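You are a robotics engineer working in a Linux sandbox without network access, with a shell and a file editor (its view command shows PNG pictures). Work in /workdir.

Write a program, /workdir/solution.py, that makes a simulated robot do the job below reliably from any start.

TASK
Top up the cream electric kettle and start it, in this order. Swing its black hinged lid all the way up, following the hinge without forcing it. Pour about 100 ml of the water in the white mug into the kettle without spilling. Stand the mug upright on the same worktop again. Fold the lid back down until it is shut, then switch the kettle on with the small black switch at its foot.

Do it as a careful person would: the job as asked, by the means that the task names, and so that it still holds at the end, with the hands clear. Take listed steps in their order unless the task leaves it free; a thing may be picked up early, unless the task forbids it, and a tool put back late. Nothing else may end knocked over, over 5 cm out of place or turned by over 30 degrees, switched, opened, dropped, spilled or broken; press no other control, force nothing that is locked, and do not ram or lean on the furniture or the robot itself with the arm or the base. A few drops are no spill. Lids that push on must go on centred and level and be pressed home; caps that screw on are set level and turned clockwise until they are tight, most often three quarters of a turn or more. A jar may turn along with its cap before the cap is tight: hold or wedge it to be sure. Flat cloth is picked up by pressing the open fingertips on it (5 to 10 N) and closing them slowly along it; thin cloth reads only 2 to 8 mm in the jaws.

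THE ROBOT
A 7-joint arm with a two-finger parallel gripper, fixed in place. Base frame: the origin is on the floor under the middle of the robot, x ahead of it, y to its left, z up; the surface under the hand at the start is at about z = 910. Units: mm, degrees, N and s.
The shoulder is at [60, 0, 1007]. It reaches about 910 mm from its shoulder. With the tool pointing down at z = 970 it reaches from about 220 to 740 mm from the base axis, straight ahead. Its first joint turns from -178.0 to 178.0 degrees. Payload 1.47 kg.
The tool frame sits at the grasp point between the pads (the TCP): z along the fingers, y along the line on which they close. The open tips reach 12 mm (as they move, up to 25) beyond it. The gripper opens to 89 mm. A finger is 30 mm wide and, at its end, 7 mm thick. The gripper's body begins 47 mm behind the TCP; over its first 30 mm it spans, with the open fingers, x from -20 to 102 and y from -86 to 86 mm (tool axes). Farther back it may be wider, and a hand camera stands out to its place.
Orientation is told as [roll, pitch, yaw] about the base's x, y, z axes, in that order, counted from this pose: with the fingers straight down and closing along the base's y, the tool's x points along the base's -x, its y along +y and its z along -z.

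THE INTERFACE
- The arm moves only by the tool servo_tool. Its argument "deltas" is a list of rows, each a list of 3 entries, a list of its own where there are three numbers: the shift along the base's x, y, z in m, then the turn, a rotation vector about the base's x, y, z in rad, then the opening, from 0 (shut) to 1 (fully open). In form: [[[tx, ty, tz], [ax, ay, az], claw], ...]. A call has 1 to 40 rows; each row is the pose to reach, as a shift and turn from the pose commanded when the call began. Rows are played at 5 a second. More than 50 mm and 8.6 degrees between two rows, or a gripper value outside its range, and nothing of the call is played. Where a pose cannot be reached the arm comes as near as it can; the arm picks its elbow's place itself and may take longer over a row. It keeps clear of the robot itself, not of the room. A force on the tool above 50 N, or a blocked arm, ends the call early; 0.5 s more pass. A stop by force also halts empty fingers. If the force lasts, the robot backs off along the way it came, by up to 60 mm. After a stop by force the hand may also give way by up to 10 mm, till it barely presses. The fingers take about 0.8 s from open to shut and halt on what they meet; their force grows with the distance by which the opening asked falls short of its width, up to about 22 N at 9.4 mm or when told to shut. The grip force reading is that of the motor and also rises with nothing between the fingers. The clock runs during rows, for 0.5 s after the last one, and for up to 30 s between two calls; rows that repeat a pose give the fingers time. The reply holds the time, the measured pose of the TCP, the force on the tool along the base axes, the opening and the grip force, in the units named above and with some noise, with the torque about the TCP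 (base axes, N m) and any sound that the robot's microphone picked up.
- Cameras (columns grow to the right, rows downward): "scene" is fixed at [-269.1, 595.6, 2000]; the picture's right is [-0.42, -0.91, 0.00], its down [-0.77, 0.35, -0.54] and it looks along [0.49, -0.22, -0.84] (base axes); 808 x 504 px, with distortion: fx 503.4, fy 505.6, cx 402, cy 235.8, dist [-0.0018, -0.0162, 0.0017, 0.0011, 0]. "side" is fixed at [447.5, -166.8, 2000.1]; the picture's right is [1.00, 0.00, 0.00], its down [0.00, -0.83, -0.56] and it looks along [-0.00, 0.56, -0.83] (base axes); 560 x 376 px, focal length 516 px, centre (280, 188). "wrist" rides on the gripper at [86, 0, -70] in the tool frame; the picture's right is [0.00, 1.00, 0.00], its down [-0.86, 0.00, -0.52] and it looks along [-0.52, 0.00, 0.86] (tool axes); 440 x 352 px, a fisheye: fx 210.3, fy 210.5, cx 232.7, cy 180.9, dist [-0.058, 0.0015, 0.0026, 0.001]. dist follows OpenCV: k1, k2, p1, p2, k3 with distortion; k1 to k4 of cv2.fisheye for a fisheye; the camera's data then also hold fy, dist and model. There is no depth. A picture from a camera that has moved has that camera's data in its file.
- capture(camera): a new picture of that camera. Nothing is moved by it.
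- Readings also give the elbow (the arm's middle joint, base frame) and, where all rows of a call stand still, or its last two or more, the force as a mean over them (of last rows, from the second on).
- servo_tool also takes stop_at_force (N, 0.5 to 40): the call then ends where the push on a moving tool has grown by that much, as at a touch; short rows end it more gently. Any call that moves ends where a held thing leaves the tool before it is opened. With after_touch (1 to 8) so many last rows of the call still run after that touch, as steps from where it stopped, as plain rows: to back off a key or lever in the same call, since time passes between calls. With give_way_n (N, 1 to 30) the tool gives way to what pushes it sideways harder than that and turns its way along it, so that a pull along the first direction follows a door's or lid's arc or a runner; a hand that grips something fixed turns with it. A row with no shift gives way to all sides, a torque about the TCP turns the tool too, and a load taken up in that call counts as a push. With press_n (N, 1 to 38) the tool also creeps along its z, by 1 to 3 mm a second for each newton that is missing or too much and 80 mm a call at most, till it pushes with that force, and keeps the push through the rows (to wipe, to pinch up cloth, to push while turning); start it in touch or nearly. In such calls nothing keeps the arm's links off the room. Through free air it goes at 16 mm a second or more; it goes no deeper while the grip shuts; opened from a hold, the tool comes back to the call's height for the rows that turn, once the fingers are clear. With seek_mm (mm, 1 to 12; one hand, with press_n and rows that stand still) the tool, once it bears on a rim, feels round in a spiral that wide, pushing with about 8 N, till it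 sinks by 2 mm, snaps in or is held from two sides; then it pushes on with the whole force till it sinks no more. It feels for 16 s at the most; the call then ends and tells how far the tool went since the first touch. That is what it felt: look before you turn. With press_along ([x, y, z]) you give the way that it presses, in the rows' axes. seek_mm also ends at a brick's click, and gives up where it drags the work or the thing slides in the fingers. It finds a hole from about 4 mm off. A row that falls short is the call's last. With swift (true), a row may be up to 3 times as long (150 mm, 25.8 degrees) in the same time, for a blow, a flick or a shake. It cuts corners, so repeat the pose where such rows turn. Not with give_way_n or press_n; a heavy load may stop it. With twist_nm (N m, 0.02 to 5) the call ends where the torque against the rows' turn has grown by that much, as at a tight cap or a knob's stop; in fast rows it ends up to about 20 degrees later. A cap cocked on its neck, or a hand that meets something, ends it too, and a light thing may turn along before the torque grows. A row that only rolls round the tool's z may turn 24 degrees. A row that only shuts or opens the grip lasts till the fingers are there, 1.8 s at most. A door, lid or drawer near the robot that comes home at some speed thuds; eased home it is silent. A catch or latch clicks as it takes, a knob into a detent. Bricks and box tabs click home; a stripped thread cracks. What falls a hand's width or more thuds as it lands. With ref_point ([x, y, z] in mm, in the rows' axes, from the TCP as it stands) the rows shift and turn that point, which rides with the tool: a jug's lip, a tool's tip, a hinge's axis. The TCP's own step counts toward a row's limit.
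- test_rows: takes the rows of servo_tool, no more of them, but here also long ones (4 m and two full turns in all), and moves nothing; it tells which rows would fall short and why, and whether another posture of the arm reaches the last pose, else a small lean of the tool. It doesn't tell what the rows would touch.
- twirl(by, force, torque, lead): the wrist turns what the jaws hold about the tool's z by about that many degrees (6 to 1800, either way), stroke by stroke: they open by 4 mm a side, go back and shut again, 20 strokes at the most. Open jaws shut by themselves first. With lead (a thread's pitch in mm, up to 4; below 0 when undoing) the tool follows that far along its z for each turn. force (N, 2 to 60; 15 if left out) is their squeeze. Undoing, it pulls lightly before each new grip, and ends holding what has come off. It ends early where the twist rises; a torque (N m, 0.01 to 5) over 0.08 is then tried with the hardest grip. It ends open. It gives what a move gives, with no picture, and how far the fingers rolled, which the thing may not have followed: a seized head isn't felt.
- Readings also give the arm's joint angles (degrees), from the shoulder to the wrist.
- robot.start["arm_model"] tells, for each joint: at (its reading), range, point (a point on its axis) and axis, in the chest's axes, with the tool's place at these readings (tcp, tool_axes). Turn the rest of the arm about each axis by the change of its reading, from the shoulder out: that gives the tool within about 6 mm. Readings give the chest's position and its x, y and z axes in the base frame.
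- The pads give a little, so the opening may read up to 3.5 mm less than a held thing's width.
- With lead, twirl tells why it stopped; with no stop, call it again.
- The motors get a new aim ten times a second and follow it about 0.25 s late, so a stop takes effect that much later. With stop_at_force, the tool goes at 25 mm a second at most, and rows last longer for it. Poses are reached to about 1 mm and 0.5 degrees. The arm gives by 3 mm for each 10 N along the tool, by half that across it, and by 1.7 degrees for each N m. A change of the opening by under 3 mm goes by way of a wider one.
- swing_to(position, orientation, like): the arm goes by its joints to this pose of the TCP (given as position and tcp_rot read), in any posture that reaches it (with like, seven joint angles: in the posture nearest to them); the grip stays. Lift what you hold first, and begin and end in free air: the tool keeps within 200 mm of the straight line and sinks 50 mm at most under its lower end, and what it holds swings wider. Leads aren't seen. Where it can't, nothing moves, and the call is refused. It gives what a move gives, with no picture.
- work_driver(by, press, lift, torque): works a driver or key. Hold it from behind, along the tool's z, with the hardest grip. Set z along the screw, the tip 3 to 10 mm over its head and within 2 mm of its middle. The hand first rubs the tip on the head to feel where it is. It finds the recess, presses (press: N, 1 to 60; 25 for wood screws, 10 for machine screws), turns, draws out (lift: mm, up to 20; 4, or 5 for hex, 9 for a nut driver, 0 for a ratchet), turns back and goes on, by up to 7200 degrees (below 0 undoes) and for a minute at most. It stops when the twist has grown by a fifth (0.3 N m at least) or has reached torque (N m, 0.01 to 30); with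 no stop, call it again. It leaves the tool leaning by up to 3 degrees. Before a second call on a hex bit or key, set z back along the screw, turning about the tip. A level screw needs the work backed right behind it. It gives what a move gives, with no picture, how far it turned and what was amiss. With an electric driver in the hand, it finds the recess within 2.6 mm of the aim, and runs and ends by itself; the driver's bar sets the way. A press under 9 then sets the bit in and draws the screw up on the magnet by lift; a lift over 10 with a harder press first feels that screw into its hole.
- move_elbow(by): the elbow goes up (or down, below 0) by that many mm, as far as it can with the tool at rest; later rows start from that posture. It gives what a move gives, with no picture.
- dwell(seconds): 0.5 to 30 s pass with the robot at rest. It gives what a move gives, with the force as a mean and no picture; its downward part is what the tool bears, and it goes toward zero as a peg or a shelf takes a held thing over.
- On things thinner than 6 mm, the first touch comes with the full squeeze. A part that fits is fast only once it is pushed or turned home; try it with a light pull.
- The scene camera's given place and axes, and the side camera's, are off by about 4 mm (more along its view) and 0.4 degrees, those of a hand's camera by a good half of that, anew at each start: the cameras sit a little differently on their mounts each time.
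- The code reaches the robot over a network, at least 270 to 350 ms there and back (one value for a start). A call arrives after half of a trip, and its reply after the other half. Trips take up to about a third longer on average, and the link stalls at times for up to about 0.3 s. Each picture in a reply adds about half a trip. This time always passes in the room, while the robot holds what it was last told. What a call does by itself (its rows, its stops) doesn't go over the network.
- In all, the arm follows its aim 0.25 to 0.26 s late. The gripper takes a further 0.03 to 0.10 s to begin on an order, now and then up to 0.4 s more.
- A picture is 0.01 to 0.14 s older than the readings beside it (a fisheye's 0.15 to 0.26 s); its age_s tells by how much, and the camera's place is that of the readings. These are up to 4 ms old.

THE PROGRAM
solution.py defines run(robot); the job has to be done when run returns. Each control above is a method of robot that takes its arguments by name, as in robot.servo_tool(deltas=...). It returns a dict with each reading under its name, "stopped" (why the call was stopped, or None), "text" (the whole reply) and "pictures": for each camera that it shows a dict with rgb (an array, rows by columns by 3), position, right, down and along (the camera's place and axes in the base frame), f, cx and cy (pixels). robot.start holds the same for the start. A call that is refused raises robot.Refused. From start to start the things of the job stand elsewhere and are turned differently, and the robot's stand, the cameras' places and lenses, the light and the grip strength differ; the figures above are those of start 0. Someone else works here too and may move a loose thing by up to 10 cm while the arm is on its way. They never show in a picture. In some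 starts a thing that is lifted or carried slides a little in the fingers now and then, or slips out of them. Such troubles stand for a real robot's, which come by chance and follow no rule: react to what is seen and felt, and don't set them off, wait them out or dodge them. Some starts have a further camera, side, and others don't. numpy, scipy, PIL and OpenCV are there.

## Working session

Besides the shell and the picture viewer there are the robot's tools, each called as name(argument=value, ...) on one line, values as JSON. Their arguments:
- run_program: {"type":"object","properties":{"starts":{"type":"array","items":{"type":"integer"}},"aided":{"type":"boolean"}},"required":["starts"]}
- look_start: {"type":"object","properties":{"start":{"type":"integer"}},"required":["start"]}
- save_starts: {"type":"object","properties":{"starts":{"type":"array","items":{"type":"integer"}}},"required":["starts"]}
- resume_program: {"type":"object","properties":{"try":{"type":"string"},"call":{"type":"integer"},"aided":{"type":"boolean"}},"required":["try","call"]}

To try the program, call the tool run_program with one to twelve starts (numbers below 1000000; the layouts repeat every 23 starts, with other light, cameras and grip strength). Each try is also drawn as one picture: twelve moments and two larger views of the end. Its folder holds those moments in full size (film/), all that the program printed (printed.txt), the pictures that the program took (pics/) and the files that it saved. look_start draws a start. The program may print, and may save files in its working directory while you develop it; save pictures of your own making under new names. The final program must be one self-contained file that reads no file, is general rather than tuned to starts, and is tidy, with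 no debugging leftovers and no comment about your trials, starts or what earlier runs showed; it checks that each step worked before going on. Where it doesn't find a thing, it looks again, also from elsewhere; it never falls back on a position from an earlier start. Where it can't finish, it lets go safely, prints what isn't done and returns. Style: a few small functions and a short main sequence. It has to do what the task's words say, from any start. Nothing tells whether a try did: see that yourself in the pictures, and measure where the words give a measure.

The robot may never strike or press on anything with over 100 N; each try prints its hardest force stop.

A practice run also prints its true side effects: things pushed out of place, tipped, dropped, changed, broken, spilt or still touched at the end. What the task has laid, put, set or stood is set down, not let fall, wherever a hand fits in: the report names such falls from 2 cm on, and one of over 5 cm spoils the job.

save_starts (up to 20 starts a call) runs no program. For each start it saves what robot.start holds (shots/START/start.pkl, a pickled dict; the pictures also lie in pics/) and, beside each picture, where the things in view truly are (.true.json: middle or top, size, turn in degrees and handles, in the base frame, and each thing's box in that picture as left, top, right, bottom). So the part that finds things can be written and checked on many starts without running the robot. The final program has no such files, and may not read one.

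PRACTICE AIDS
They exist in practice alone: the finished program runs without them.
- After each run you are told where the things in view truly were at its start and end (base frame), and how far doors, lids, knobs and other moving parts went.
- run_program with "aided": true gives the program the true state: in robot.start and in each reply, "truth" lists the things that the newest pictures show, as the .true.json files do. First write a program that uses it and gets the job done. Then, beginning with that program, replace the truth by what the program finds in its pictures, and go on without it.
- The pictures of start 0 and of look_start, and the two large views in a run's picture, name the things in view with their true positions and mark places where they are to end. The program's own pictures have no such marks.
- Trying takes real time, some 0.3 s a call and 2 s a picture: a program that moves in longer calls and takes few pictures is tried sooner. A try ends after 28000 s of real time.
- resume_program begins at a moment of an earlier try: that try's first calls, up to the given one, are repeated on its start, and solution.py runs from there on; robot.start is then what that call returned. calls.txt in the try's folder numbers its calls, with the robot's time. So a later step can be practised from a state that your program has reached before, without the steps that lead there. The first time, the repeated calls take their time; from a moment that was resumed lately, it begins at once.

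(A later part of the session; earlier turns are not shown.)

```bash
cd /workdir; mkdir -p dev; cat > dev/table.py <<'E'
import pickle, json, numpy as np, glob
for s in range(40):
    d=pickle.load(open(f'shots/{s}/start.pkl','rb'))
    th={}
    for f in glob.glob(f'shots/{s}/pics/*.true.json'):
        for t in json.load(open(f))['things']: th[t['name']]=t
    print('---',s,list(d['pictures']),d['position'],d['tcp_rot'],d['joint angles'],d['chest position'],d['gripper_width'])
    for n,t in sorted(th.items()):
        print('   ',n,{k:v for k,v in t.items() if k not in('name','box','moves')})
E
python3 dev/table.py | head -170
```

```text
--- 0 ['scene', 'wrist', 'side'] [221.0, 232.1, 1331.0] [0.0, 0.0, 0.0] [54.1, -12.9, 0.7, 64.5, 0.2, 128.4, -125.0] [-0.1, 0.0, 1007.0] 88.8
    kettle {'centre': [554.0, 479.0, 1024.0], 'size': [219.0, 156.0, 196.0], 'yaw': -45.0, 'tilt': 0, 'foot_top_z': [926.0, 1122.0], 'handles': [[620.0, 412.0, 1039.0]]}
    kettle lid {'centre': [534.0, 499.0, 1125.0], 'handles': [[522.0, 510.0, 1148.0]], 'axis': [0.71, 0.71, 0.0], 'pivot': [575.0, 457.0, 1125.0], 'now': -0.0, 'shut_open': [0.0, 82.0]}
    kettle switch {'centre': [503.0, 393.0, 948.0], 'handles': [[501.0, 388.0, 952.0]], 'axis': [0.97, -0.26, 0.0], 'pivot': [513.0, 431.0, 948.0], 'now': 0.0, 'shut_open': [0.0, 14.0]}
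    right wash counter worktop {'top': [396.0, 506.0, 910.0], 'size': [747.0, 596.0], 'yaw': -45.0}
    white mug {'centre': [354.0, 286.0, 957.0], 'size': [116.0, 78.0, 95.0], 'yaw': 65.0, 'tilt': 0, 'foot_top_z': [910.0, 1005.0], 'handles': [[377.0, 335.0, 965.0]]}
--- 1 ['scene', 'wrist', 'side'] [317.2, 45.7, 1331.0] [0.0, 0.0, 0.0] [80.8, -25.4, -34.9, 66.4, -19.7, 133.2, -145.2] [0.1, 0.1, 1007.0] 88.6
    kettle {'centre': [554.0, 479.0, 1024.0], 'size': [219.0, 156.0, 196.0], 'yaw': -45.0, 'tilt': 0, 'foot_top_z': [926.0, 1122.0], 'handles': [[620.0, 412.0, 1039.0]]}
    kettle lid {'centre': [534.0, 499.0, 1125.0], 'handles': [[522.0, 510.0, 1148.0]], 'axis': [0.71, 0.71, 0.0], 'pivot': [575.0, 457.0, 1125.0], 'now': -0.0, 'shut_open': [0.0, 82.0]}
    kettle switch {'centre': [503.0, 393.0, 948.0], 'handles': [[501.0, 388.0, 952.0]], 'axis': [0.97, -0.26, 0.0], 'pivot': [513.0, 431.0, 948.0], 'now': 0.0, 'shut_open': [0.0, 14.0]}
    right wash counter worktop {'top': [396.0, 506.0, 910.0], 'size': [747.0, 596.0], 'yaw': -45.0}
    white mug {'centre': [319.0, 284.0, 957.0], 'size': [116.0, 78.0, 95.0], 'yaw': 100.0, 'tilt': 0, 'foot_top_z': [910.0, 1005.0], 'handles': [[309.0, 337.0, 965.0]]}
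--- 2 ['scene', 'wrist', 'side'] [242.2, 209.9, 1330.8] [0.0, 0.0, 0.0] [44.2, -13.7, 3.2, 65.3, 0.9, 128.4, -132.1] [0.0, -0.0, 1007.0] 88.8
    kettle {'centre': [625.0, 479.0, 1024.0], 'size': [219.0, 156.0, 196.0], 'yaw': -45.0, 'tilt': 0, 'foot_top_z': [926.0, 1122.0], 'handles': [[691.0, 412.0, 1039.0]]}
    kettle lid {'centre': [605.0, 499.0, 1125.0], 'handles': [[593.0, 510.0, 1148.0]], 'axis': [0.71, 0.71, 0.0], 'pivot': [646.0, 457.0, 1125.0], 'now': -0.0, 'shut_open': [0.0, 82.0]}
    kettle switch {'centre': [573.0, 393.0, 948.0], 'handles': [[572.0, 388.0, 952.0]], 'axis': [0.97, -0.26, 0.0], 'pivot': [583.0, 431.0, 948.0], 'now': 0.0, 'shut_open': [0.0, 14.0]}
    right wash counter worktop {'top': [467.0, 506.0, 910.0], 'size': [747.0, 596.0], 'yaw': -45.0}
    white mug {'centre': [352.0, 258.0, 957.0], 'size': [116.0, 78.0, 95.0], 'yaw': -100.0, 'tilt': 0, 'foot_top_z': [910.0, 1005.0], 'handles': [[342.0, 206.0, 965.0]]}
--- 3 ['scene', 'wrist', 'side'] [329.0, 212.4, 1330.9] [0.0, 0.0, 0.1] [31.8, -0.2, 6.5, 50.8, 0.0, 129.5, -141.8] [0.0, 0.0, 1006.9] 88.5
    kettle {'centre': [554.0, 479.0, 1024.0], 'size': [219.0, 156.0, 196.0], 'yaw': -45.0, 'tilt': 0, 'foot_top_z': [926.0, 1122.0], 'handles': [[620.0, 412.0, 1039.0]]}
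    kettle lid {'centre': [534.0, 499.0, 1125.0], 'handles': [[522.0, 510.0, 1148.0]], 'axis': [0.71, 0.71, 0.0], 'pivot': [575.0, 457.0, 1125.0], 'now': -0.0, 'shut_open': [0.0, 82.0]}
    kettle switch {'centre': [503.0, 393.0, 948.0], 'handles': [[501.0, 388.0, 952.0]], 'axis': [0.97, -0.26, 0.0], 'pivot': [513.0, 431.0, 948.0], 'now': 0.0, 'shut_open': [0.0, 14.0]}
    right wash counter worktop {'top': [396.0, 506.0, 910.0], 'size': [747.0, 596.0], 'yaw': -45.0}
    teaspoon {'centre': [445.0, 191.0, 917.0], 'size': [140.0, 29.0, 14.0], 'yaw': 45.0, 'tilt': 0, 'foot_top_z': [910.0, 924.0], 'handles': [[432.0, 177.0, 917.0]]}
    white mug {'centre': [321.0, 336.0, 957.0], 'size': [116.0, 78.0, 95.0], 'yaw': -149.0, 'tilt': 0, 'foot_top_z': [910.0, 1005.0], 'handles': [[275.0, 308.0, 965.0]]}
--- 4 ['scene', 'wrist', 'side'] [163.7, 275.6, 1330.7] [0.0, 0.0, 0.0] [70.2, -10.7, -0.6, 62.4, -0.1, 128.3, -110.5] [-0.1, 0.0, 1007.1] 89.0
    kettle {'centre': [519.0, 443.0, 1024.0], 'size': [219.0, 156.0, 196.0], 'yaw': -45.0, 'tilt': 0, 'foot_top_z': [926.0, 1122.0], 'handles': [[585.0, 377.0, 1039.0]]}
    kettle lid {'centre': [499.0, 463.0, 1125.0], 'handles': [[487.0, 474.0, 1148.0]], 'axis': [0.71, 0.71, 0.0], 'pivot': [540.0, 422.0, 1125.0], 'now': -0.0, 'shut_open': [0.0, 82.0]}
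    kettle switch {'centre': [467.0, 358.0, 948.0], 'handles': [[466.0, 353.0, 952.0]], 'axis': [0.97, -0.26, 0.0], 'pivot': [478.0, 395.0, 948.0], 'now': 0.0, 'shut_open': [0.0, 14.0]}
    right wash counter worktop {'top': [361.0, 471.0, 910.0], 'size': [747.0, 596.0], 'yaw': -45.0}
    white mug {'centre': [278.0, 209.0, 957.0], 'size': [116.0, 78.0, 95.0], 'yaw': -61.0, 'tilt': 0, 'foot_top_z': [910.0, 1005.0], 'handles': [[304.0, 162.0, 965.0]]}
--- 5 ['scene', 'wrist', 'side'] [317.4, 43.7, 1330.9] [0.0, -0.1, 0.0] [85.2, -26.9, -35.9, 66.1, -21.7, 134.1, -143.1] [-0.1, -0.0, 1007.0] 88.6
    kettle {'centre': [589.0, 514.0, 1024.0], 'size': [219.0, 156.0, 196.0], 'yaw': -45.0, 'tilt': 0, 'foot_top_z': [926.0, 1122.0], 'handles': [[655.0, 448.0, 1039.0]]}
    kettle lid {'centre': [570.0, 534.0, 1125.0], 'handles': [[558.0, 545.0, 1148.0]], 'axis': [0.71, 0.71, 0.0], 'pivot': [610.0, 493.0, 1125.0], 'now': -0.0, 'shut_open': [0.0, 82.0]}
    kettle switch {'centre': [538.0, 429.0, 948.0], 'handles': [[537.0, 424.0, 952.0]], 'axis': [0.97, -0.26, 0.0], 'pivot': [548.0, 466.0, 948.0], 'now': 0.0, 'shut_open': [0.0, 14.0]}
    right wash counter worktop {'top': [431.0, 541.0, 910.0], 'size': [747.0, 596.0], 'yaw': -45.0}
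    white mug {'centre': [470.0, 340.0, 957.0], 'size': [116.0, 78.0, 95.0], 'yaw': -121.0, 'tilt': 0, 'foot_top_z': [910.0, 1005.0], 'handles': [[442.0, 294.0, 965.0]]}
--- 6 ['scene', 'wrist', 'side'] [320.1, 6.3, 1331.0] [0.0, 0.0, 0.0] [91.4, -31.9, -37.0, 65.0, -28.3, 137.9, -143.0] [-0.1, 0.1, 1007.0] 88.9
    kettle {'centre': [554.0, 408.0, 1024.0], 'size': [219.0, 156.0, 196.0], 'yaw': -45.0, 'tilt': 0, 'foot_top_z': [926.0, 1122.0], 'handles': [[620.0, 341.0, 1039.0]]}
    kettle lid {'centre': [535.0, 428.0, 1125.0], 'handles': [[523.0, 439.0, 1148.0]], 'axis': [0.71, 0.71, 0.0], 'pivot': [575.0, 386.0, 1125.0], 'now': -0.0, 'shut_open': [0.0, 82.0]}
    kettle switch {'centre': [503.0, 322.0, 948.0], 'handles': [[501.0, 318.0, 952.0]], 'axis': [0.97, -0.26, 0.0], 'pivot': [513.0, 360.0, 948.0], 'now': 0.0, 'shut_open': [0.0, 14.0]}
    right wash counter worktop {'top': [396.0, 435.0, 910.0], 'size': [747.0, 596.0], 'yaw': -45.0}
    white mug {'centre': [427.0, 217.0, 957.0], 'size': [116.0, 78.0, 95.0], 'yaw': -139.0, 'tilt': 0, 'foot_top_z': [910.0, 1005.0], 'handles': [[387.0, 181.0, 965.0]]}
--- 7 ['scene', 'wrist', 'side'] [281.5, 234.8, 1330.7] [0.0, 0.0, 0.0] [48.6, -4.9, -1.7, 56.4, -0.2, 128.5, -133.2] [0.1, -0.1, 1006.8] 88.9
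    kettle {'centre': [554.0, 479.0, 1024.0], 'size': [219.0, 156.0, 196.0], 'yaw': -45.0, 'tilt': 0, 'foot_top_z': [926.0, 1122.0], 'handles': [[620.0, 412.0, 1039.0]]}
    kettle lid {'centre': [534.0, 499.0, 1125.0], 'handles': [[522.0, 510.0, 1148.0]], 'axis': [0.71, 0.71, 0.0], 'pivot': [575.0, 457.0, 1125.0], 'now': -0.0, 'shut_open': [0.0, 82.0]}
    kettle switch {'centre': [503.0, 393.0, 948.0], 'handles': [[501.0, 388.0, 952.0]], 'axis': [0.97, -0.26, 0.0], 'pivot': [513.0, 431.0, 948.0], 'now': 0.0, 'shut_open': [0.0, 14.0]}
    right wash counter worktop {'top': [396.0, 506.0, 910.0], 'size': [747.0, 596.0], 'yaw': -45.0}
    white mug {'centre': [262.0, 273.0, 957.0], 'size': [116.0, 78.0, 95.0], 'yaw': 73.0, 'tilt': 0, 'foot_top_z': [910.0, 1005.0], 'handles': [[277.0, 324.0, 965.0]]}
--- 8 ['scene', 'wrist', 'side'] [188.8, 342.7, 1330.7] [0.0, 0.0, 0.1] [72.6, 6.5, -4.0, 42.0, 0.6, 131.5, -111.1] [-0.0, -0.0, 1006.9] 88.9
    kettle {'centre': [554.0, 549.0, 1024.0], 'size': [219.0, 156.0, 196.0], 'yaw': -45.0, 'tilt': 0, 'foot_top_z': [926.0, 1122.0], 'handles': [[620.0, 483.0, 1039.0]]}
    kettle lid {'centre': [534.0, 569.0, 1125.0], 'handles': [[522.0, 581.0, 1148.0]], 'axis': [0.71, 0.71, 0.0], 'pivot': [575.0, 528.0, 1125.0], 'now': -0.0, 'shut_open': [0.0, 82.0]}
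    kettle switch {'centre': [503.0, 464.0, 948.0], 'handles': [[501.0, 459.0, 952.0]], 'axis': [0.97, -0.26, 0.0], 'pivot': [513.0, 502.0, 948.0], 'now': 0.0, 'shut_open': [0.0, 14.0]}
    right wash counter worktop {'top': [396.0, 577.0, 910.0], 'size': [747.0, 596.0], 'yaw': -45.0}
    white mug {'centre': [305.0, 319.0, 957.0], 'size': [116.0, 78.0, 95.0], 'yaw': -103.0, 'tilt': 0, 'foot_top_z': [910.0, 1005.0], 'handles': [[293.0, 266.0, 965.0]]}
--- 9 ['scene', 'wrist', 'side'] [319.8, -21.5, 1331.0] [0.0, 0.0, 0.0] [-120.8, -41.7, 31.8, 61.4, 42.4, 148.6, 122.0] [-0.0, -0.0, 1007.1] 88.8
    kettle {'centre': [730.0, -4.0, 1024.0], 'size': [219.0, 156.0, 196.0], 'yaw': -90.0, 'tilt': 0, 'foot_top_z': [926.0, 1122.0], 'handles': [[730.0, -97.0, 1039.0]]}
    kettle lid {'centre': [731.0, 24.0, 1125.0], 'handles': [[730.0, 41.0, 1148.0]], 'axis': [1.0, 0.0, 0.0], 'pivot': [730.0, -34.0, 1125.0], 'now': -0.0, 'shut_open': [0.0, 82.0]}
    kettle switch {'centre': [633.0, -28.0, 948.0], 'handles': [[629.0, -30.0, 952.0]], 'axis': [0.5, -0.87, 0.0], 'pivot': [667.0, -8.0, 948.0], 'now': 0.0, 'shut_open': [0.0, 14.0]}
    right wash counter worktop {'top': [638.0, 127.0, 910.0], 'size': [747.0, 596.0], 'yaw': -90.0}
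    white mug {'centre': [405.0, 54.0, 957.0], 'size': [116.0, 78.0, 95.0], 'yaw': 128.0, 'tilt': 0, 'foot_top_z': [910.0, 1005.0], 'handles': [[372.0, 96.0, 965.0]]}
--- 10 ['scene', 'wrist', 'side'] [244.6, 206.7, 1331.0] [0.0, 0.0, 0.0] [44.1, -13.8, 2.7, 65.3, 0.8, 128.5, -132.7] [-0.1, -0.1, 1007.0] 88.6
    kettle {'centre': [554.0, 478.0, 1024.0], 'size': [219.0, 156.0, 196.0], 'yaw': -45.0, 'tilt': 0, 'foot_top_z': [926.0, 1122.0], 'handles': [[620.0, 412.0, 1039.0]]}
    kettle lid {'centre': [535.0, 499.0, 1125.0], 'handles': [[523.0, 510.0, 1148.0]], 'axis': [0.71, 0.71, 0.0], 'pivot': [575.0, 457.0, 1125.0], 'now': -0.0, 'shut_open': [0.0, 82.0]}
    kettle switch {'centre': [503.0, 393.0, 948.0], 'handles': [[501.0, 388.0, 952.0]], 'axis': [0.97, -0.26, 0.0], 'pivot': [513.0, 431.0, 948.0], 'now': 0.0, 'shut_open': [0.0, 14.0]}
    right wash counter worktop {'top': [396.0, 506.0, 910.0], 'size': [747.0, 596.0], 'yaw': -45.0}
    white mug {'centre': [377.0, 394.0, 957.0], 'size': [116.0, 78.0, 95.0], 'yaw': 116.0, 'tilt': 0, 'foot_top_z': [910.0, 1005.0], 'handles': [[354.0, 442.0, 965.0]]}
--- 11 ['scene', 'wrist', 'side'] [115.2, 298.9, 1330.7] [0.0, 0.0, 0.0] [78.9, -8.8, 0.5, 60.6, 0.1, 128.3, -100.6] [0.2, 0.2, 1007.0] 88.5
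    kettle {'centre': [625.0, 479.0, 1024.0], 'size': [219.0, 156.0, 196.0], 'yaw': -45.0, 'tilt': 0, 'foot_top_z': [926.0, 1122.0], 'handles': [[691.0, 412.0, 1039.0]]}
    kettle lid {'centre': [605.0, 499.0, 1125.0], 'handles': [[593.0, 510.0, 1148.0]], 'axis': [0.71, 0.71, 0.0], 'pivot': [646.0, 457.0, 1125.0], 'now': -0.0, 'shut_open': [0.0, 82.0]}
    kettle switch {'centre': [573.0, 393.0, 948.0], 'handles': [[572.0, 388.0, 952.0]], 'axis': [0.97, -0.26, 0.0], 'pivot': [583.0, 431.0, 948.0], 'now': 0.0, 'shut_open': [0.0, 14.0]}
    right wash counter worktop {'top': [467.0, 506.0, 910.0], 'size': [747.0, 596.0], 'yaw': -45.0}
    white mug {'centre': [479.0, 291.0, 957.0], 'size': [116.0, 78.0, 95.0], 'yaw': -123.0, 'tilt': 0, 'foot_top_z': [910.0, 1005.0], 'handles': [[450.0, 246.0, 965.0]]}
--- 12 ['scene', 'wrist', 'side'] [75.4, 311.2, 1330.7] [0.0, 0.0, 0.0] [85.6, -7.2, 1.3, 58.9, 0.2, 128.4, -93.1] [-0.0, -0.0, 1007.0] 88.9
    kettle {'centre': [518.0, 443.0, 1024.0], 'size': [219.0, 156.0, 196.0], 'yaw': -45.0, 'tilt': 0, 'foot_top_z': [926.0, 1122.0], 'handles': [[585.0, 377.0, 1039.0]]}
    kettle lid {'centre': [499.0, 463.0, 1125.0], 'handles': [[487.0, 475.0, 1148.0]], 'axis': [0.71, 0.71, 0.0], 'pivot': [540.0, 422.0, 1125.0], 'now': -0.0, 'shut_open': [0.0, 82.0]}
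    kettle switch {'centre': [467.0, 358.0, 948.0], 'handles': [[466.0, 353.0, 952.0]], 'axis': [0.97, -0.26, 0.0], 'pivot': [477.0, 396.0, 948.0], 'now': 0.0, 'shut_open': [0.0, 14.0]}
    right wash counter worktop {'top': [361.0, 471.0, 910.0], 'size': [747.0, 596.0], 'yaw': -45.0}
    striped dish cloth {'centre': [137.0, 460.0, 911.0], 'corners': [[303.0, 456.0, 911.0], [137.0, 628.0, 911.0], [-38.0, 462.0, 913.0], [127.0, 290.0, 911.0]], 'top_z': 913.0}
    white mug {'centre': [357.0, 365.0, 957.0], 'size': [116.0, 78.0, 95.0], 'yaw': 27.0, 'tilt': 0, 'foot_top_z': [910.0, 1005.0], 'handles': [[405.0, 390.0, 965.0]]}
--- 13 ['scene', 'wrist', 'side'] [236.4, 216.3, 1330.7] [0.0, 0.0, 0.0] [36.6, -13.8, 9.5, 65.1, 2.8, 128.5, -132.5] [-0.1, 0.1, 1007.0] 88.9
    kettle {'centre': [554.0, 549.0, 1024.0], 'size': [219.0, 156.0, 196.0], 'yaw': -45.0, 'tilt': 0, 'foot_top_z': [926.0, 1122.0], 'handles': [[620.0, 483.0, 1039.0]]}
    kettle lid {'centre': [534.0, 569.0, 1125.0], 'handles': [[522.0, 581.0, 1148.0]], 'axis': [0.71, 0.71, 0.0], 'pivot': [575.0, 528.0, 1125.0], 'now': -0.0, 'shut_open': [0.0, 82.0]}
    kettle switch {'centre': [503.0, 464.0, 948.0], 'handles': [[501.0, 459.0, 952.0]], 'axis': [0.97, -0.26, 0.0], 'pivot': [513.0, 502.0, 948.0], 'now': 0.0, 'shut_open': [0.0, 14.0]}
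    right wash counter worktop {'top': [396.0, 577.0, 910.0], 'size': [747.0, 596.0], 'yaw': -45.0}
    white mug {'centre': [342.0, 347.0, 957.0], 'size': [116.0, 78.0, 95.0], 'yaw': 153.0, 'tilt': 0, 'foot_top_z': [910.0, 1005.0], 'handles': [[295.0, 371.0, 965.0]]}
--- 14 ['scene', 'wrist', 'side'] [24.3, 319.8, 1330.7] [0.0, 0.0, 0.0] [24.9, 27.5, 124.8, 53.2, -34.5, 137.9, -54.0] [-0.0, -0.0, 1007.0] 88.9
    kettle {'centre': [518.0, 514.0, 1024.0], 'size': [219.0, 156.0, 196.0], 'yaw': -45.0, 'tilt': 0, 'foot_top_z': [926.0, 1122.0], 'handles': [[585.0, 448.0, 1039.0]]}
    kettle lid {'centre': [499.0, 534.0, 1125.0], 'handles': [[487.0, 545.0, 1148.0]], 'axis': [0.71, 0.71, 0.0], 'pivot': [540.0, 493.0, 1125.0], 'now': -0.0, 'shut_open': [0.0, 82.0]}
    kettle switch {'centre': [467.0, 429.0, 948.0], 'handles': [[466.0, 424.0, 952.0]], 'axis': [0.97, -0.26, 0.0], 'pivot': [477.0, 466.0, 948.0], 'now': 0.0, 'shut_open': [0.0, 14.0]}
    right wash counter worktop {'top': [361.0, 541.0, 910.0], 'size': [747.0, 596.0], 'yaw': -45.0}
    white mug {'centre': [331.0, 373.0, 957.0], 'size': [116.0, 78.0, 95.0], 'yaw': -64.0, 'tilt': 0, 'foot_top_z': [910.0, 1005.0], 'handles': [[355.0, 325.0, 965.0]]}
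--- 15 ['scene', 'wrist', 'side'] [182.8, 263.0, 1330.9] [0.0, 0.0, 0.0] [57.3, -11.5, 5.4, 63.1, 1.4, 128.3, -116.5] [-0.0, -0.1, 1006.7] 89.1
    kettle {'centre': [589.0, 443.0, 1024.0], 'size': [219.0, 156.0, 196.0], 'yaw': -45.0, 'tilt': 0, 'foot_top_z': [926.0, 1122.0], 'handles': [[656.0, 377.0, 1039.0]]}
    kettle lid {'centre': [570.0, 463.0, 1125.0], 'handles': [[558.0, 474.0, 1148.0]], 'axis': [0.71, 0.71, 0.0], 'pivot': [611.0, 422.0, 1125.0], 'now': -0.0, 'shut_open': [0.0, 82.0]}
    kettle switch {'centre': [538.0, 358.0, 948.0], 'handles': [[537.0, 353.0, 952.0]], 'axis': [0.97, -0.26, 0.0], 'pivot': [548.0, 395.0, 948.0], 'now': 0.0, 'shut_open': [0.0, 14.0]}
    right wash counter worktop {'top': [432.0, 471.0, 910.0], 'size': [747.0, 596.0], 'yaw': -45.0}
    white mug {'centre': [422.0, 353.0, 957.0], 'size': [116.0, 78.0, 95.0], 'yaw': 96.0, 'tilt': 0, 'foot_top_z': [910.0, 1005.0], 'handles': [[417.0, 406.0, 965.0]]}
--- 16 ['scene', 'wrist', 'side'] [79.3, 310.3, 1330.5] [0.0, 0.1, -0.1] [80.4, -7.5, 4.7, 59.2, 0.9, 128.3, -94.3] [-0.0, -0.2, 1006.9] 88.7
    kettle {'centre': [483.0, 478.0, 1024.0], 'size': [219.0, 156.0, 196.0], 'yaw': -45.0, 'tilt': 0, 'foot_top_z': [926.0, 1122.0], 'handles': [[549.0, 412.0, 1039.0]]}
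    kettle lid {'centre': [464.0, 499.0, 1125.0], 'handles': [[452.0, 510.0, 1148.0]], 'axis': [0.71, 0.71, 0.0], 'pivot': [505.0, 457.0, 1125.0], 'now': -0.0, 'shut_open': [0.0, 82.0]}
    kettle switch {'centre': [432.0, 393.0, 948.0], 'handles': [[431.0, 388.0, 952.0]], 'axis': [0.97, -0.26, 0.0], 'pivot': [442.0, 431.0, 948.0], 'now': 0.0, 'shut_open': [0.0, 14.0]}
    right wash counter worktop {'top': [326.0, 506.0, 910.0], 'size': [747.0, 596.0], 'yaw': -45.0}
    white mug {'centre': [225.0, 302.0, 957.0], 'size': [116.0, 78.0, 95.0], 'yaw': -85.0, 'tilt': 0, 'foot_top_z': [910.0, 1005.0], 'handles': [[230.0, 248.0, 965.0]]}
--- 17 ['scene', 'wrist', 'side'] [186.6, 260.1, 1330.7] [0.0, 0.0, 0.0] [62.9, -11.6, 0.7, 63.4, 0.2, 128.3, -116.3] [0.0, -0.3, 1007.1] 88.6
    kettle {'centre': [518.0, 514.0, 1024.0], 'size': [219.0, 156.0, 196.0], 'yaw': -45.0, 'tilt': 0, 'foot_top_z': [926.0, 1122.0], 'handles': [[585.0, 448.0, 1039.0]]}
    kettle lid {'centre': [499.0, 534.0, 1125.0], 'handles': [[487.0, 545.0, 1148.0]], 'axis': [0.71, 0.71, 0.0], 'pivot': [540.0, 493.0, 1125.0], 'now': -0.0, 'shut_open': [0.0, 82.0]}
    kettle switch {'centre': [467.0, 429.0, 948.0], 'handles': [[466.0, 424.0, 952.0]], 'axis': [0.97, -0.26, 0.0], 'pivot': [477.0, 466.0, 948.0], 'now': 0.0, 'shut_open': [0.0, 14.0]}
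    right wash counter worktop {'top': [361.0, 541.0, 910.0], 'size': [747.0, 596.0], 'yaw': -45.0}
    white mug {'centre': [283.0, 306.0, 957.0], 'size': [116.0, 78.0, 95.0], 'yaw': 76.0, 'tilt': 0, 'foot_top_z': [910.0, 1005.0], 'handles': [[295.0, 358.0, 965.0]]}
--- 18 ['scene', 'wrist', 'side'] [104.4, 302.6, 1330.8] [0.0, 0.0, 0.0] [75.8, -8.4, 4.6, 60.1, 0.9, 128.3, -99.2] [-0.1, -0.0, 1007.1] 88.8
    kettle {'centre': [625.0, 479.0, 1024.0], 'size': [219.0, 156.0, 196.0], 'yaw': -45.0, 'tilt': 0, 'foot_top_z': [926.0, 1122.0], 'handles': [[691.0, 412.0, 1039.0]]}
    kettle lid {'centre': [605.0, 499.0, 1125.0], 'handles': [[593.0, 510.0, 1148.0]], 'axis': [0.71, 0.71, 0.0], 'pivot': [646.0, 457.0, 1125.0], 'now': -0.0, 'shut_open': [0.0, 82.0]}
    kettle switch {'centre': [573.0, 393.0, 948.0], 'handles': [[572.0, 388.0, 952.0]], 'axis': [0.97, -0.26, 0.0], 'pivot': [583.0, 431.0, 948.0], 'now': 0.0, 'shut_open': [0.0, 14.0]}
    right wash counter worktop {'top': [467.0, 506.0, 910.0], 'size': [747.0, 596.0], 'yaw': -45.0}
    white mug {'centre': [498.0, 307.0, 957.0], 'size': [116.0, 78.0, 95.0], 'yaw': -160.0, 'tilt': 0, 'foot_top_z': [910.0, 1005.0], 'handles': [[447.0, 289.0, 965.0]]}
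--- 19 ['scene', 'wrist', 'side'] [302.0, 106.3, 1330.9] [0.0, 0.0, 0.0] [71.7, -19.7, -27.3, 66.8, -11.7, 130.2, -141.9] [0.1, 0.1, 1007.0] 88.7
    kettle {'centre': [554.0, 479.0, 1024.0], 'size': [219.0, 156.0, 196.0], 'yaw': -45.0, 'tilt': 0, 'foot_top_z': [926.0, 1122.0], 'handles': [[620.0, 412.0, 1039.0]]}
    kettle lid {'centre': [534.0, 499.0, 1125.0], 'handles': [[522.0, 510.0, 1148.0]], 'axis': [0.71, 0.71, 0.0], 'pivot': [575.0, 457.0, 1125.0], 'now': -0.0, 'shut_open': [0.0, 82.0]}
    kettle switch {'centre': [503.0, 393.0, 948.0], 'handles': [[501.0, 388.0, 952.0]], 'axis': [0.97, -0.26, 0.0], 'pivot': [513.0, 431.0, 948.0], 'now': 0.0, 'shut_open': [0.0, 14.0]}
    right wash counter worktop {'top': [396.0, 506.0, 910.0], 'size': [747.0, 596.0], 'yaw': -45.0}
    white mug {'centre': [311.0, 372.0, 957.0], 'size': [116.0, 78.0, 95.0], 'yaw': -150.0, 'tilt': 0, 'foot_top_z': [910.0, 1005.0], 'handles': [[265.0, 345.0, 965.0]]}
--- 20 ['scene', 'wrist', 'side'] [320.2, 11.9, 1330.9] [0.0, 0.0, 0.0] [90.2, -31.0, -37.0, 65.2, -27.1, 137.1, -143.2] [-0.2, 0.2, 1006.9] 88.8
    kettle {'centre': [589.0, 443.0, 1024.0], 'size': [219.0, 156.0, 196.0], 'yaw': -45.0, 'tilt': 0, 'foot_top_z': [926.0, 1122.0], 'handles': [[655.0, 377.0, 1039.0]]}
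    kettle lid {'centre': [570.0, 463.0, 1125.0], 'handles': [[558.0, 475.0, 1148.0]], 'axis': [0.71, 0.71, 0.0], 'pivot': [610.0, 422.0, 1125.0], 'now': -0.0, 'shut_open': [0.0, 82.0]}
    kettle switch {'centre': [538.0, 358.0, 948.0], 'handles': [[537.0, 353.0, 952.0]], 'axis': [0.97, -0.26, 0.0], 'pivot': [548.0, 396.0, 948.0], 'now': 0.0, 'shut_open': [0.0, 14.0]}
    right wash counter worktop {'top': [432.0, 471.0, 910.0], 'size': [747.0, 596.0], 'yaw': -45.0}
    white mug {'centre': [409.0, 375.0, 957.0], 'size': [116.0, 78.0, 95.0], 'yaw': -112.0, 'tilt': 0, 'foot_top_z': [910.0, 1005.0], 'handles': [[389.0, 326.0, 965.0]]}
--- 21 ['scene', 'wrist', 'side'] [331.7, 166.9, 1330.9] [0.0, 0.0, 0.0] [42.8, -5.8, -9.4, 57.2, -1.2, 128.5, -147.4] [-0.1, 0.1, 1006.9] 89.2
    kettle {'centre': [554.0, 478.0, 1024.0], 'size': [219.0, 156.0, 196.0], 'yaw': -45.0, 'tilt': 0, 'foot_top_z': [926.0, 1122.0], 'handles': [[620.0, 412.0, 1039.0]]}
    kettle lid {'centre': [535.0, 499.0, 1125.0], 'handles': [[523.0, 510.0, 1148.0]], 'axis': [0.71, 0.71, 0.0], 'pivot': [575.0, 457.0, 1125.0], 'now': -0.0, 'shut_open': [0.0, 82.0]}
    kettle switch {'centre': [503.0, 393.0, 948.0], 'handles': [[501.0, 388.0, 952.0]], 'axis': [0.97, -0.26, 0.0], 'pivot': [513.0, 431.0, 948.0], 'now': 0.0, 'shut_open': [0.0, 14.0]}
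    right wash counter worktop {'top': [396.0, 506.0, 910.0], 'size': [747.0, 596.0], 'yaw': -45.0}
    teaspoon {'centre': [445.0, 191.0, 917.0], 'size': [140.0, 29.0, 14.0], 'yaw': 45.0, 'tilt': 0, 'foot_top_z': [910.0, 924.0], 'handles': [[432.0, 177.0, 917.0]]}
    white mug {'centre': [334.0, 380.0, 957.0], 'size': [116.0, 78.0, 95.0], 'yaw': 94.0, 'tilt': 0, 'foot_top_z': [910.0, 1005.0], 'handles': [[330.0, 433.0, 965.0]]}
--- 22 ['scene', 'wrist', 'side'] [275.6, 163.0, 1361.4] [0.0, 0.0, 0.1] [44.0, -6.6, -5.3, 49.2, -1.0, 137.3, -142.1] [0.2, -0.1, 1007.0] 88.8
    kettle {'centre': [518.0, 443.0, 1024.0], 'size': [219.0, 156.0, 196.0], 'yaw': -45.0, 'tilt': 0, 'foot_top_z': [926.0, 1122.0], 'handles': [[585.0, 377.0, 1039.0]]}
    kettle lid {'centre': [499.0, 463.0, 1125.0], 'handles': [[487.0, 475.0, 1148.0]], 'axis': [0.71, 0.71, 0.0], 'pivot': [540.0, 422.0, 1125.0], 'now': -0.0, 'shut_open': [0.0, 82.0]}
    kettle switch {'centre': [467.0, 358.0, 948.0], 'handles': [[466.0, 353.0, 952.0]], 'axis': [0.97, -0.26, 0.0], 'pivot': [477.0, 396.0, 948.0], 'now': 0.0, 'shut_open': [0.0, 14.0]}
    right wash counter worktop {'top': [361.0, 471.0, 910.0], 'size': [747.0, 596.0], 'yaw': -45.0}
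    white mug {'centre': [340.0, 280.0, 957.0], 'size': [116.0, 78.0, 95.0], 'yaw': -17.0, 'tilt': 0, 'foot_top_z': [910.0, 1005.0], 'handles': [[392.0, 265.0, 965.0]]}
--- 23 ['scene', 'wrist', 'side'] [240.0, 212.4, 1330.9] [0.0, 0.0, 0.0] [48.4, -13.6, 0.9, 65.1, 0.3, 128.4, -130.6] [-0.0, -0.0, 1006.8] 88.8
    kettle {'centre': [554.0, 479.0, 1024.0], 'size': [219.0, 156.0, 196.0], 'yaw': -45.0, 'tilt': 0, 'foot_top_z': [926.0, 1122.0], 'handles': [[620.0, 412.0, 1039.0]]}
    kettle lid {'centre': [534.0, 499.0, 1125.0], 'handles': [[522.0, 510.0, 1148.0]], 'axis': [0.71, 0.71, 0.0], 'pivot': [575.0, 457.0, 1125.0], 'now': -0.0, 'shut_open': [0.0, 82.0]}
    kettle switch {'centre': [503.0, 393.0, 948.0], 'handles': [[501.0, 388.0, 952.0]], 'axis': [0.97, -0.26, 0.0], 'pivot': [513.0, 431.0, 948.0], 'now': 0.0, 'shut_open': [0.0, 14.0]}
    right wash counter worktop {'top': [396.0, 506.0, 910.0], 'size': [747.0, 596.0], 'yaw': -45.0}
    white mug {'centre': [354.0, 286.0, 957.0], 'size': [116.0, 78.0, 95.0], 'yaw': 65.0, 'tilt': 0, 'foot_top_z': [910.0, 1005.0], 'handles': [[377.0, 335.0, 965.0]]}
--- 24 ['scene', 'wrist', 'side'] [315.1, 244.0, 1330.8] [0.0, 0.0, 0.0] [37.4, 2.5, 6.9, 47.4, -0.4, 130.1, -136.0] [-0.0, 0.1, 1006.9] 88.9
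    kettle {'centre': [554.0, 479.0, 1024.0], 'size': [219.0, 156.0, 196.0], 'yaw': -45.0, 'tilt': 0, 'foot_top_z': [926.0, 1122.0], 'handles': [[620.0, 412.0, 1039.0]]}
    kettle lid {'centre': [534.0, 499.0, 1125.0], 'handles': [[522.0, 510.0, 1148.0]], 'axis': [0.71, 0.71, 0.0], 'pivot': [575.0, 457.0, 1125.0], 'now': -0.0, 'shut_open': [0.0, 82.0]}
    kettle switch {'centre': [503.0, 393.0, 948.0], 'handles': [[501.0, 388.0, 952.0]], 'axis': [0.97, -0.26, 0.0], 'pivot': [513.0, 431.0, 948.0], 'now': 0.0, 'shut_open': [0.0, 14.0]}
    right wash counter worktop {'top': [396.0, 506.0, 910.0], 'size': [747.0, 596.0], 'yaw': -45.0}
    teaspoon {'centre': [445.0, 191.0, 917.0], 'size': [140.0, 29.0, 14.0], 'yaw': 45.0, 'tilt': 0, 'foot_top_z': [910.0, 924.0], 'handles': [[432.0, 177.0, 917.0]]}
    white mug {'centre': [319.0, 284.0, 957.0], 'size': [116.0, 78.0, 95.0], 'yaw': 100.0, 'tilt': 0, 'foot_top_z': [910.0, 1005.0], 'handles': [[309.0, 337.0, 965.0]]}
--- 25 ['scene', 'wrist', 'side'] [164.8, 274.5, 1330.6] [0.0, 0.0, 0.0] [69.8, -10.8, -0.5, 62.6, -0.1, 128.2, -110.8] [0.1, -0.0, 1007.0] 88.8
    kettle {'centre': [625.0, 479.0, 1024.0], 'size': [219.0, 156.0, 196.0], 'yaw': -45.0, 'tilt': 0, 'foot_top_z': [926.0, 1122.0], 'handles': [[691.0, 412.0, 1039.0]]}
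    kettle lid {'centre': [605.0, 499.0, 1125.0], 'handles': [[593.0, 510.0, 1148.0]], 'axis': [0.71, 0.71, 0.0], 'pivot': [646.0, 457.0, 1125.0], 'now': -0.0, 'shut_open': [0.0, 82.0]}
    kettle switch {'centre': [573.0, 393.0, 948.0], 'handles': [[572.0, 388.0, 952.0]], 'axis': [0.97, -0.26, 0.0], 'pivot': [583.0, 431.0, 948.0], 'now': 0.0, 'shut_open': [0.0, 14.0]}
    right wash counter worktop {'top': [467.0, 506.0, 910.0], 'size': [747.0, 596.0], 'yaw': -45.0}
    white mug {'centre': [352.0, 258.0, 957.0], 'size': [116.0, 78.0, 95.0], 'yaw': -100.0, 'tilt': 0, 'foot_top_z': [910.0, 1005.0], 'handles': [[342.0, 206.0, 965.0]]}
--- 26 ['scene', 'wrist', 'side'] [320.4, 14.0, 1330.9] [0.0, 0.0, 0.1] [-103.0, -38.0, 35.0, 63.0, 36.7, 143.8, 136.9] [-0.0, -0.1, 1007.0] 88.9
    kettle {'centre': [554.0, 479.0, 1024.0], 'size': [219.0, 156.0, 196.0], 'yaw': -45.0, 'tilt': 0, 'foot_top_z': [926.0, 1122.0], 'handles': [[620.0, 412.0, 1039.0]]}
    kettle lid {'centre': [534.0, 499.0, 1125.0], 'handles': [[522.0, 510.0, 1148.0]], 'axis': [0.71, 0.71, 0.0], 'pivot': [575.0, 457.0, 1125.0], 'now': -0.0, 'shut_open': [0.0, 82.0]}
    kettle switch {'centre': [503.0, 393.0, 948.0], 'handles': [[501.0, 388.0, 952.0]], 'axis': [0.97, -0.26, 0.0], 'pivot': [513.0, 431.0, 948.0], 'now': 0.0, 'shut_open': [0.0, 14.0]}
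    right wash counter worktop {'top': [396.0, 506.0, 910.0], 'size': [747.0, 596.0], 'yaw': -45.0}
    white mug {'centre': [321.0, 336.0, 957.0], 'size': [116.0, 78.0, 95.0], 'yaw': -149.0, 'tilt': 0, 'foot_top_z': [910.0, 1005.0], 'handles': [[275.0, 308.0, 965.0]]}
--- 27 ['scene', 'wrist', 'side'] [237.1, 215.2, 1351.4] [0.0, 0.0, 0.0] [43.7, -8.1, 5.2, 54.0, 1.0, 134.1, -130.5] [0.1, -0.1, 1007.1] 88.6
    kettle {'centre': [519.0, 443.0, 1024.0], 'size': [219.0, 156.0, 196.0], 'yaw': -45.0, 'tilt': 0, 'foot_top_z': [926.0, 1122.0], 'handles': [[585.0, 377.0, 1039.0]]}
    kettle lid {'centre': [499.0, 463.0, 1125.0], 'handles': [[487.0, 474.0, 1148.0]], 'axis': [0.71, 0.71, 0.0], 'pivot': [540.0, 422.0, 1125.0], 'now': -0.0, 'shut_open': [0.0, 82.0]}
    kettle switch {'centre': [467.0, 358.0, 948.0], 'handles': [[466.0, 353.0, 952.0]], 'axis': [0.97, -0.26, 0.0], 'pivot': [478.0, 395.0, 948.0], 'now': 0.0, 'shut_open': [0.0, 14.0]}
```

```bash
cd /workdir; cat > dev/mont.py <<'E'
import pickle, numpy as np, cv2
for g in range(4):
    ims=[]
    for s in range(g*6,g*6+6):
        d=pickle.load(open(f'shots/{s}/start.pkl','rb'))
        im=d['pictures']['scene']['rgb'][:,:,::-1].copy()
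        print(s, im.shape)
        im=cv2.resize(im,(808,504))
        cv2.putText(im,str(s),(10,30),0,1,(0,255,255),2)
        ims.append(im)
    cv2.imwrite(f'dev/scene_m{g}.png',np.vstack([np.hstack(ims[i:i+2]) for i in (0,2,4)]))
E
python3 dev/mont.py
```

```text
0 (504, 808, 3)
1 (504, 808, 3)
2 (504, 808, 3)
3 (504, 808, 3)
4 (504, 808, 3)
5 (504, 808, 3)
6 (504, 808, 3)
7 (504, 808, 3)
8 (504, 808, 3)
9 (504, 808, 3)
10 (504, 808, 3)
11 (504, 808, 3)
12 (504, 808, 3)
13 (504, 808, 3)
14 (504, 808, 3)
15 (504, 808, 3)
16 (504, 808, 3)
17 (504, 808, 3)
18 (504, 808, 3)
19 (504, 808, 3)
20 (504, 808, 3)
21 (504, 808, 3)
22 (504, 808, 3)
23 (504, 808, 3)
```

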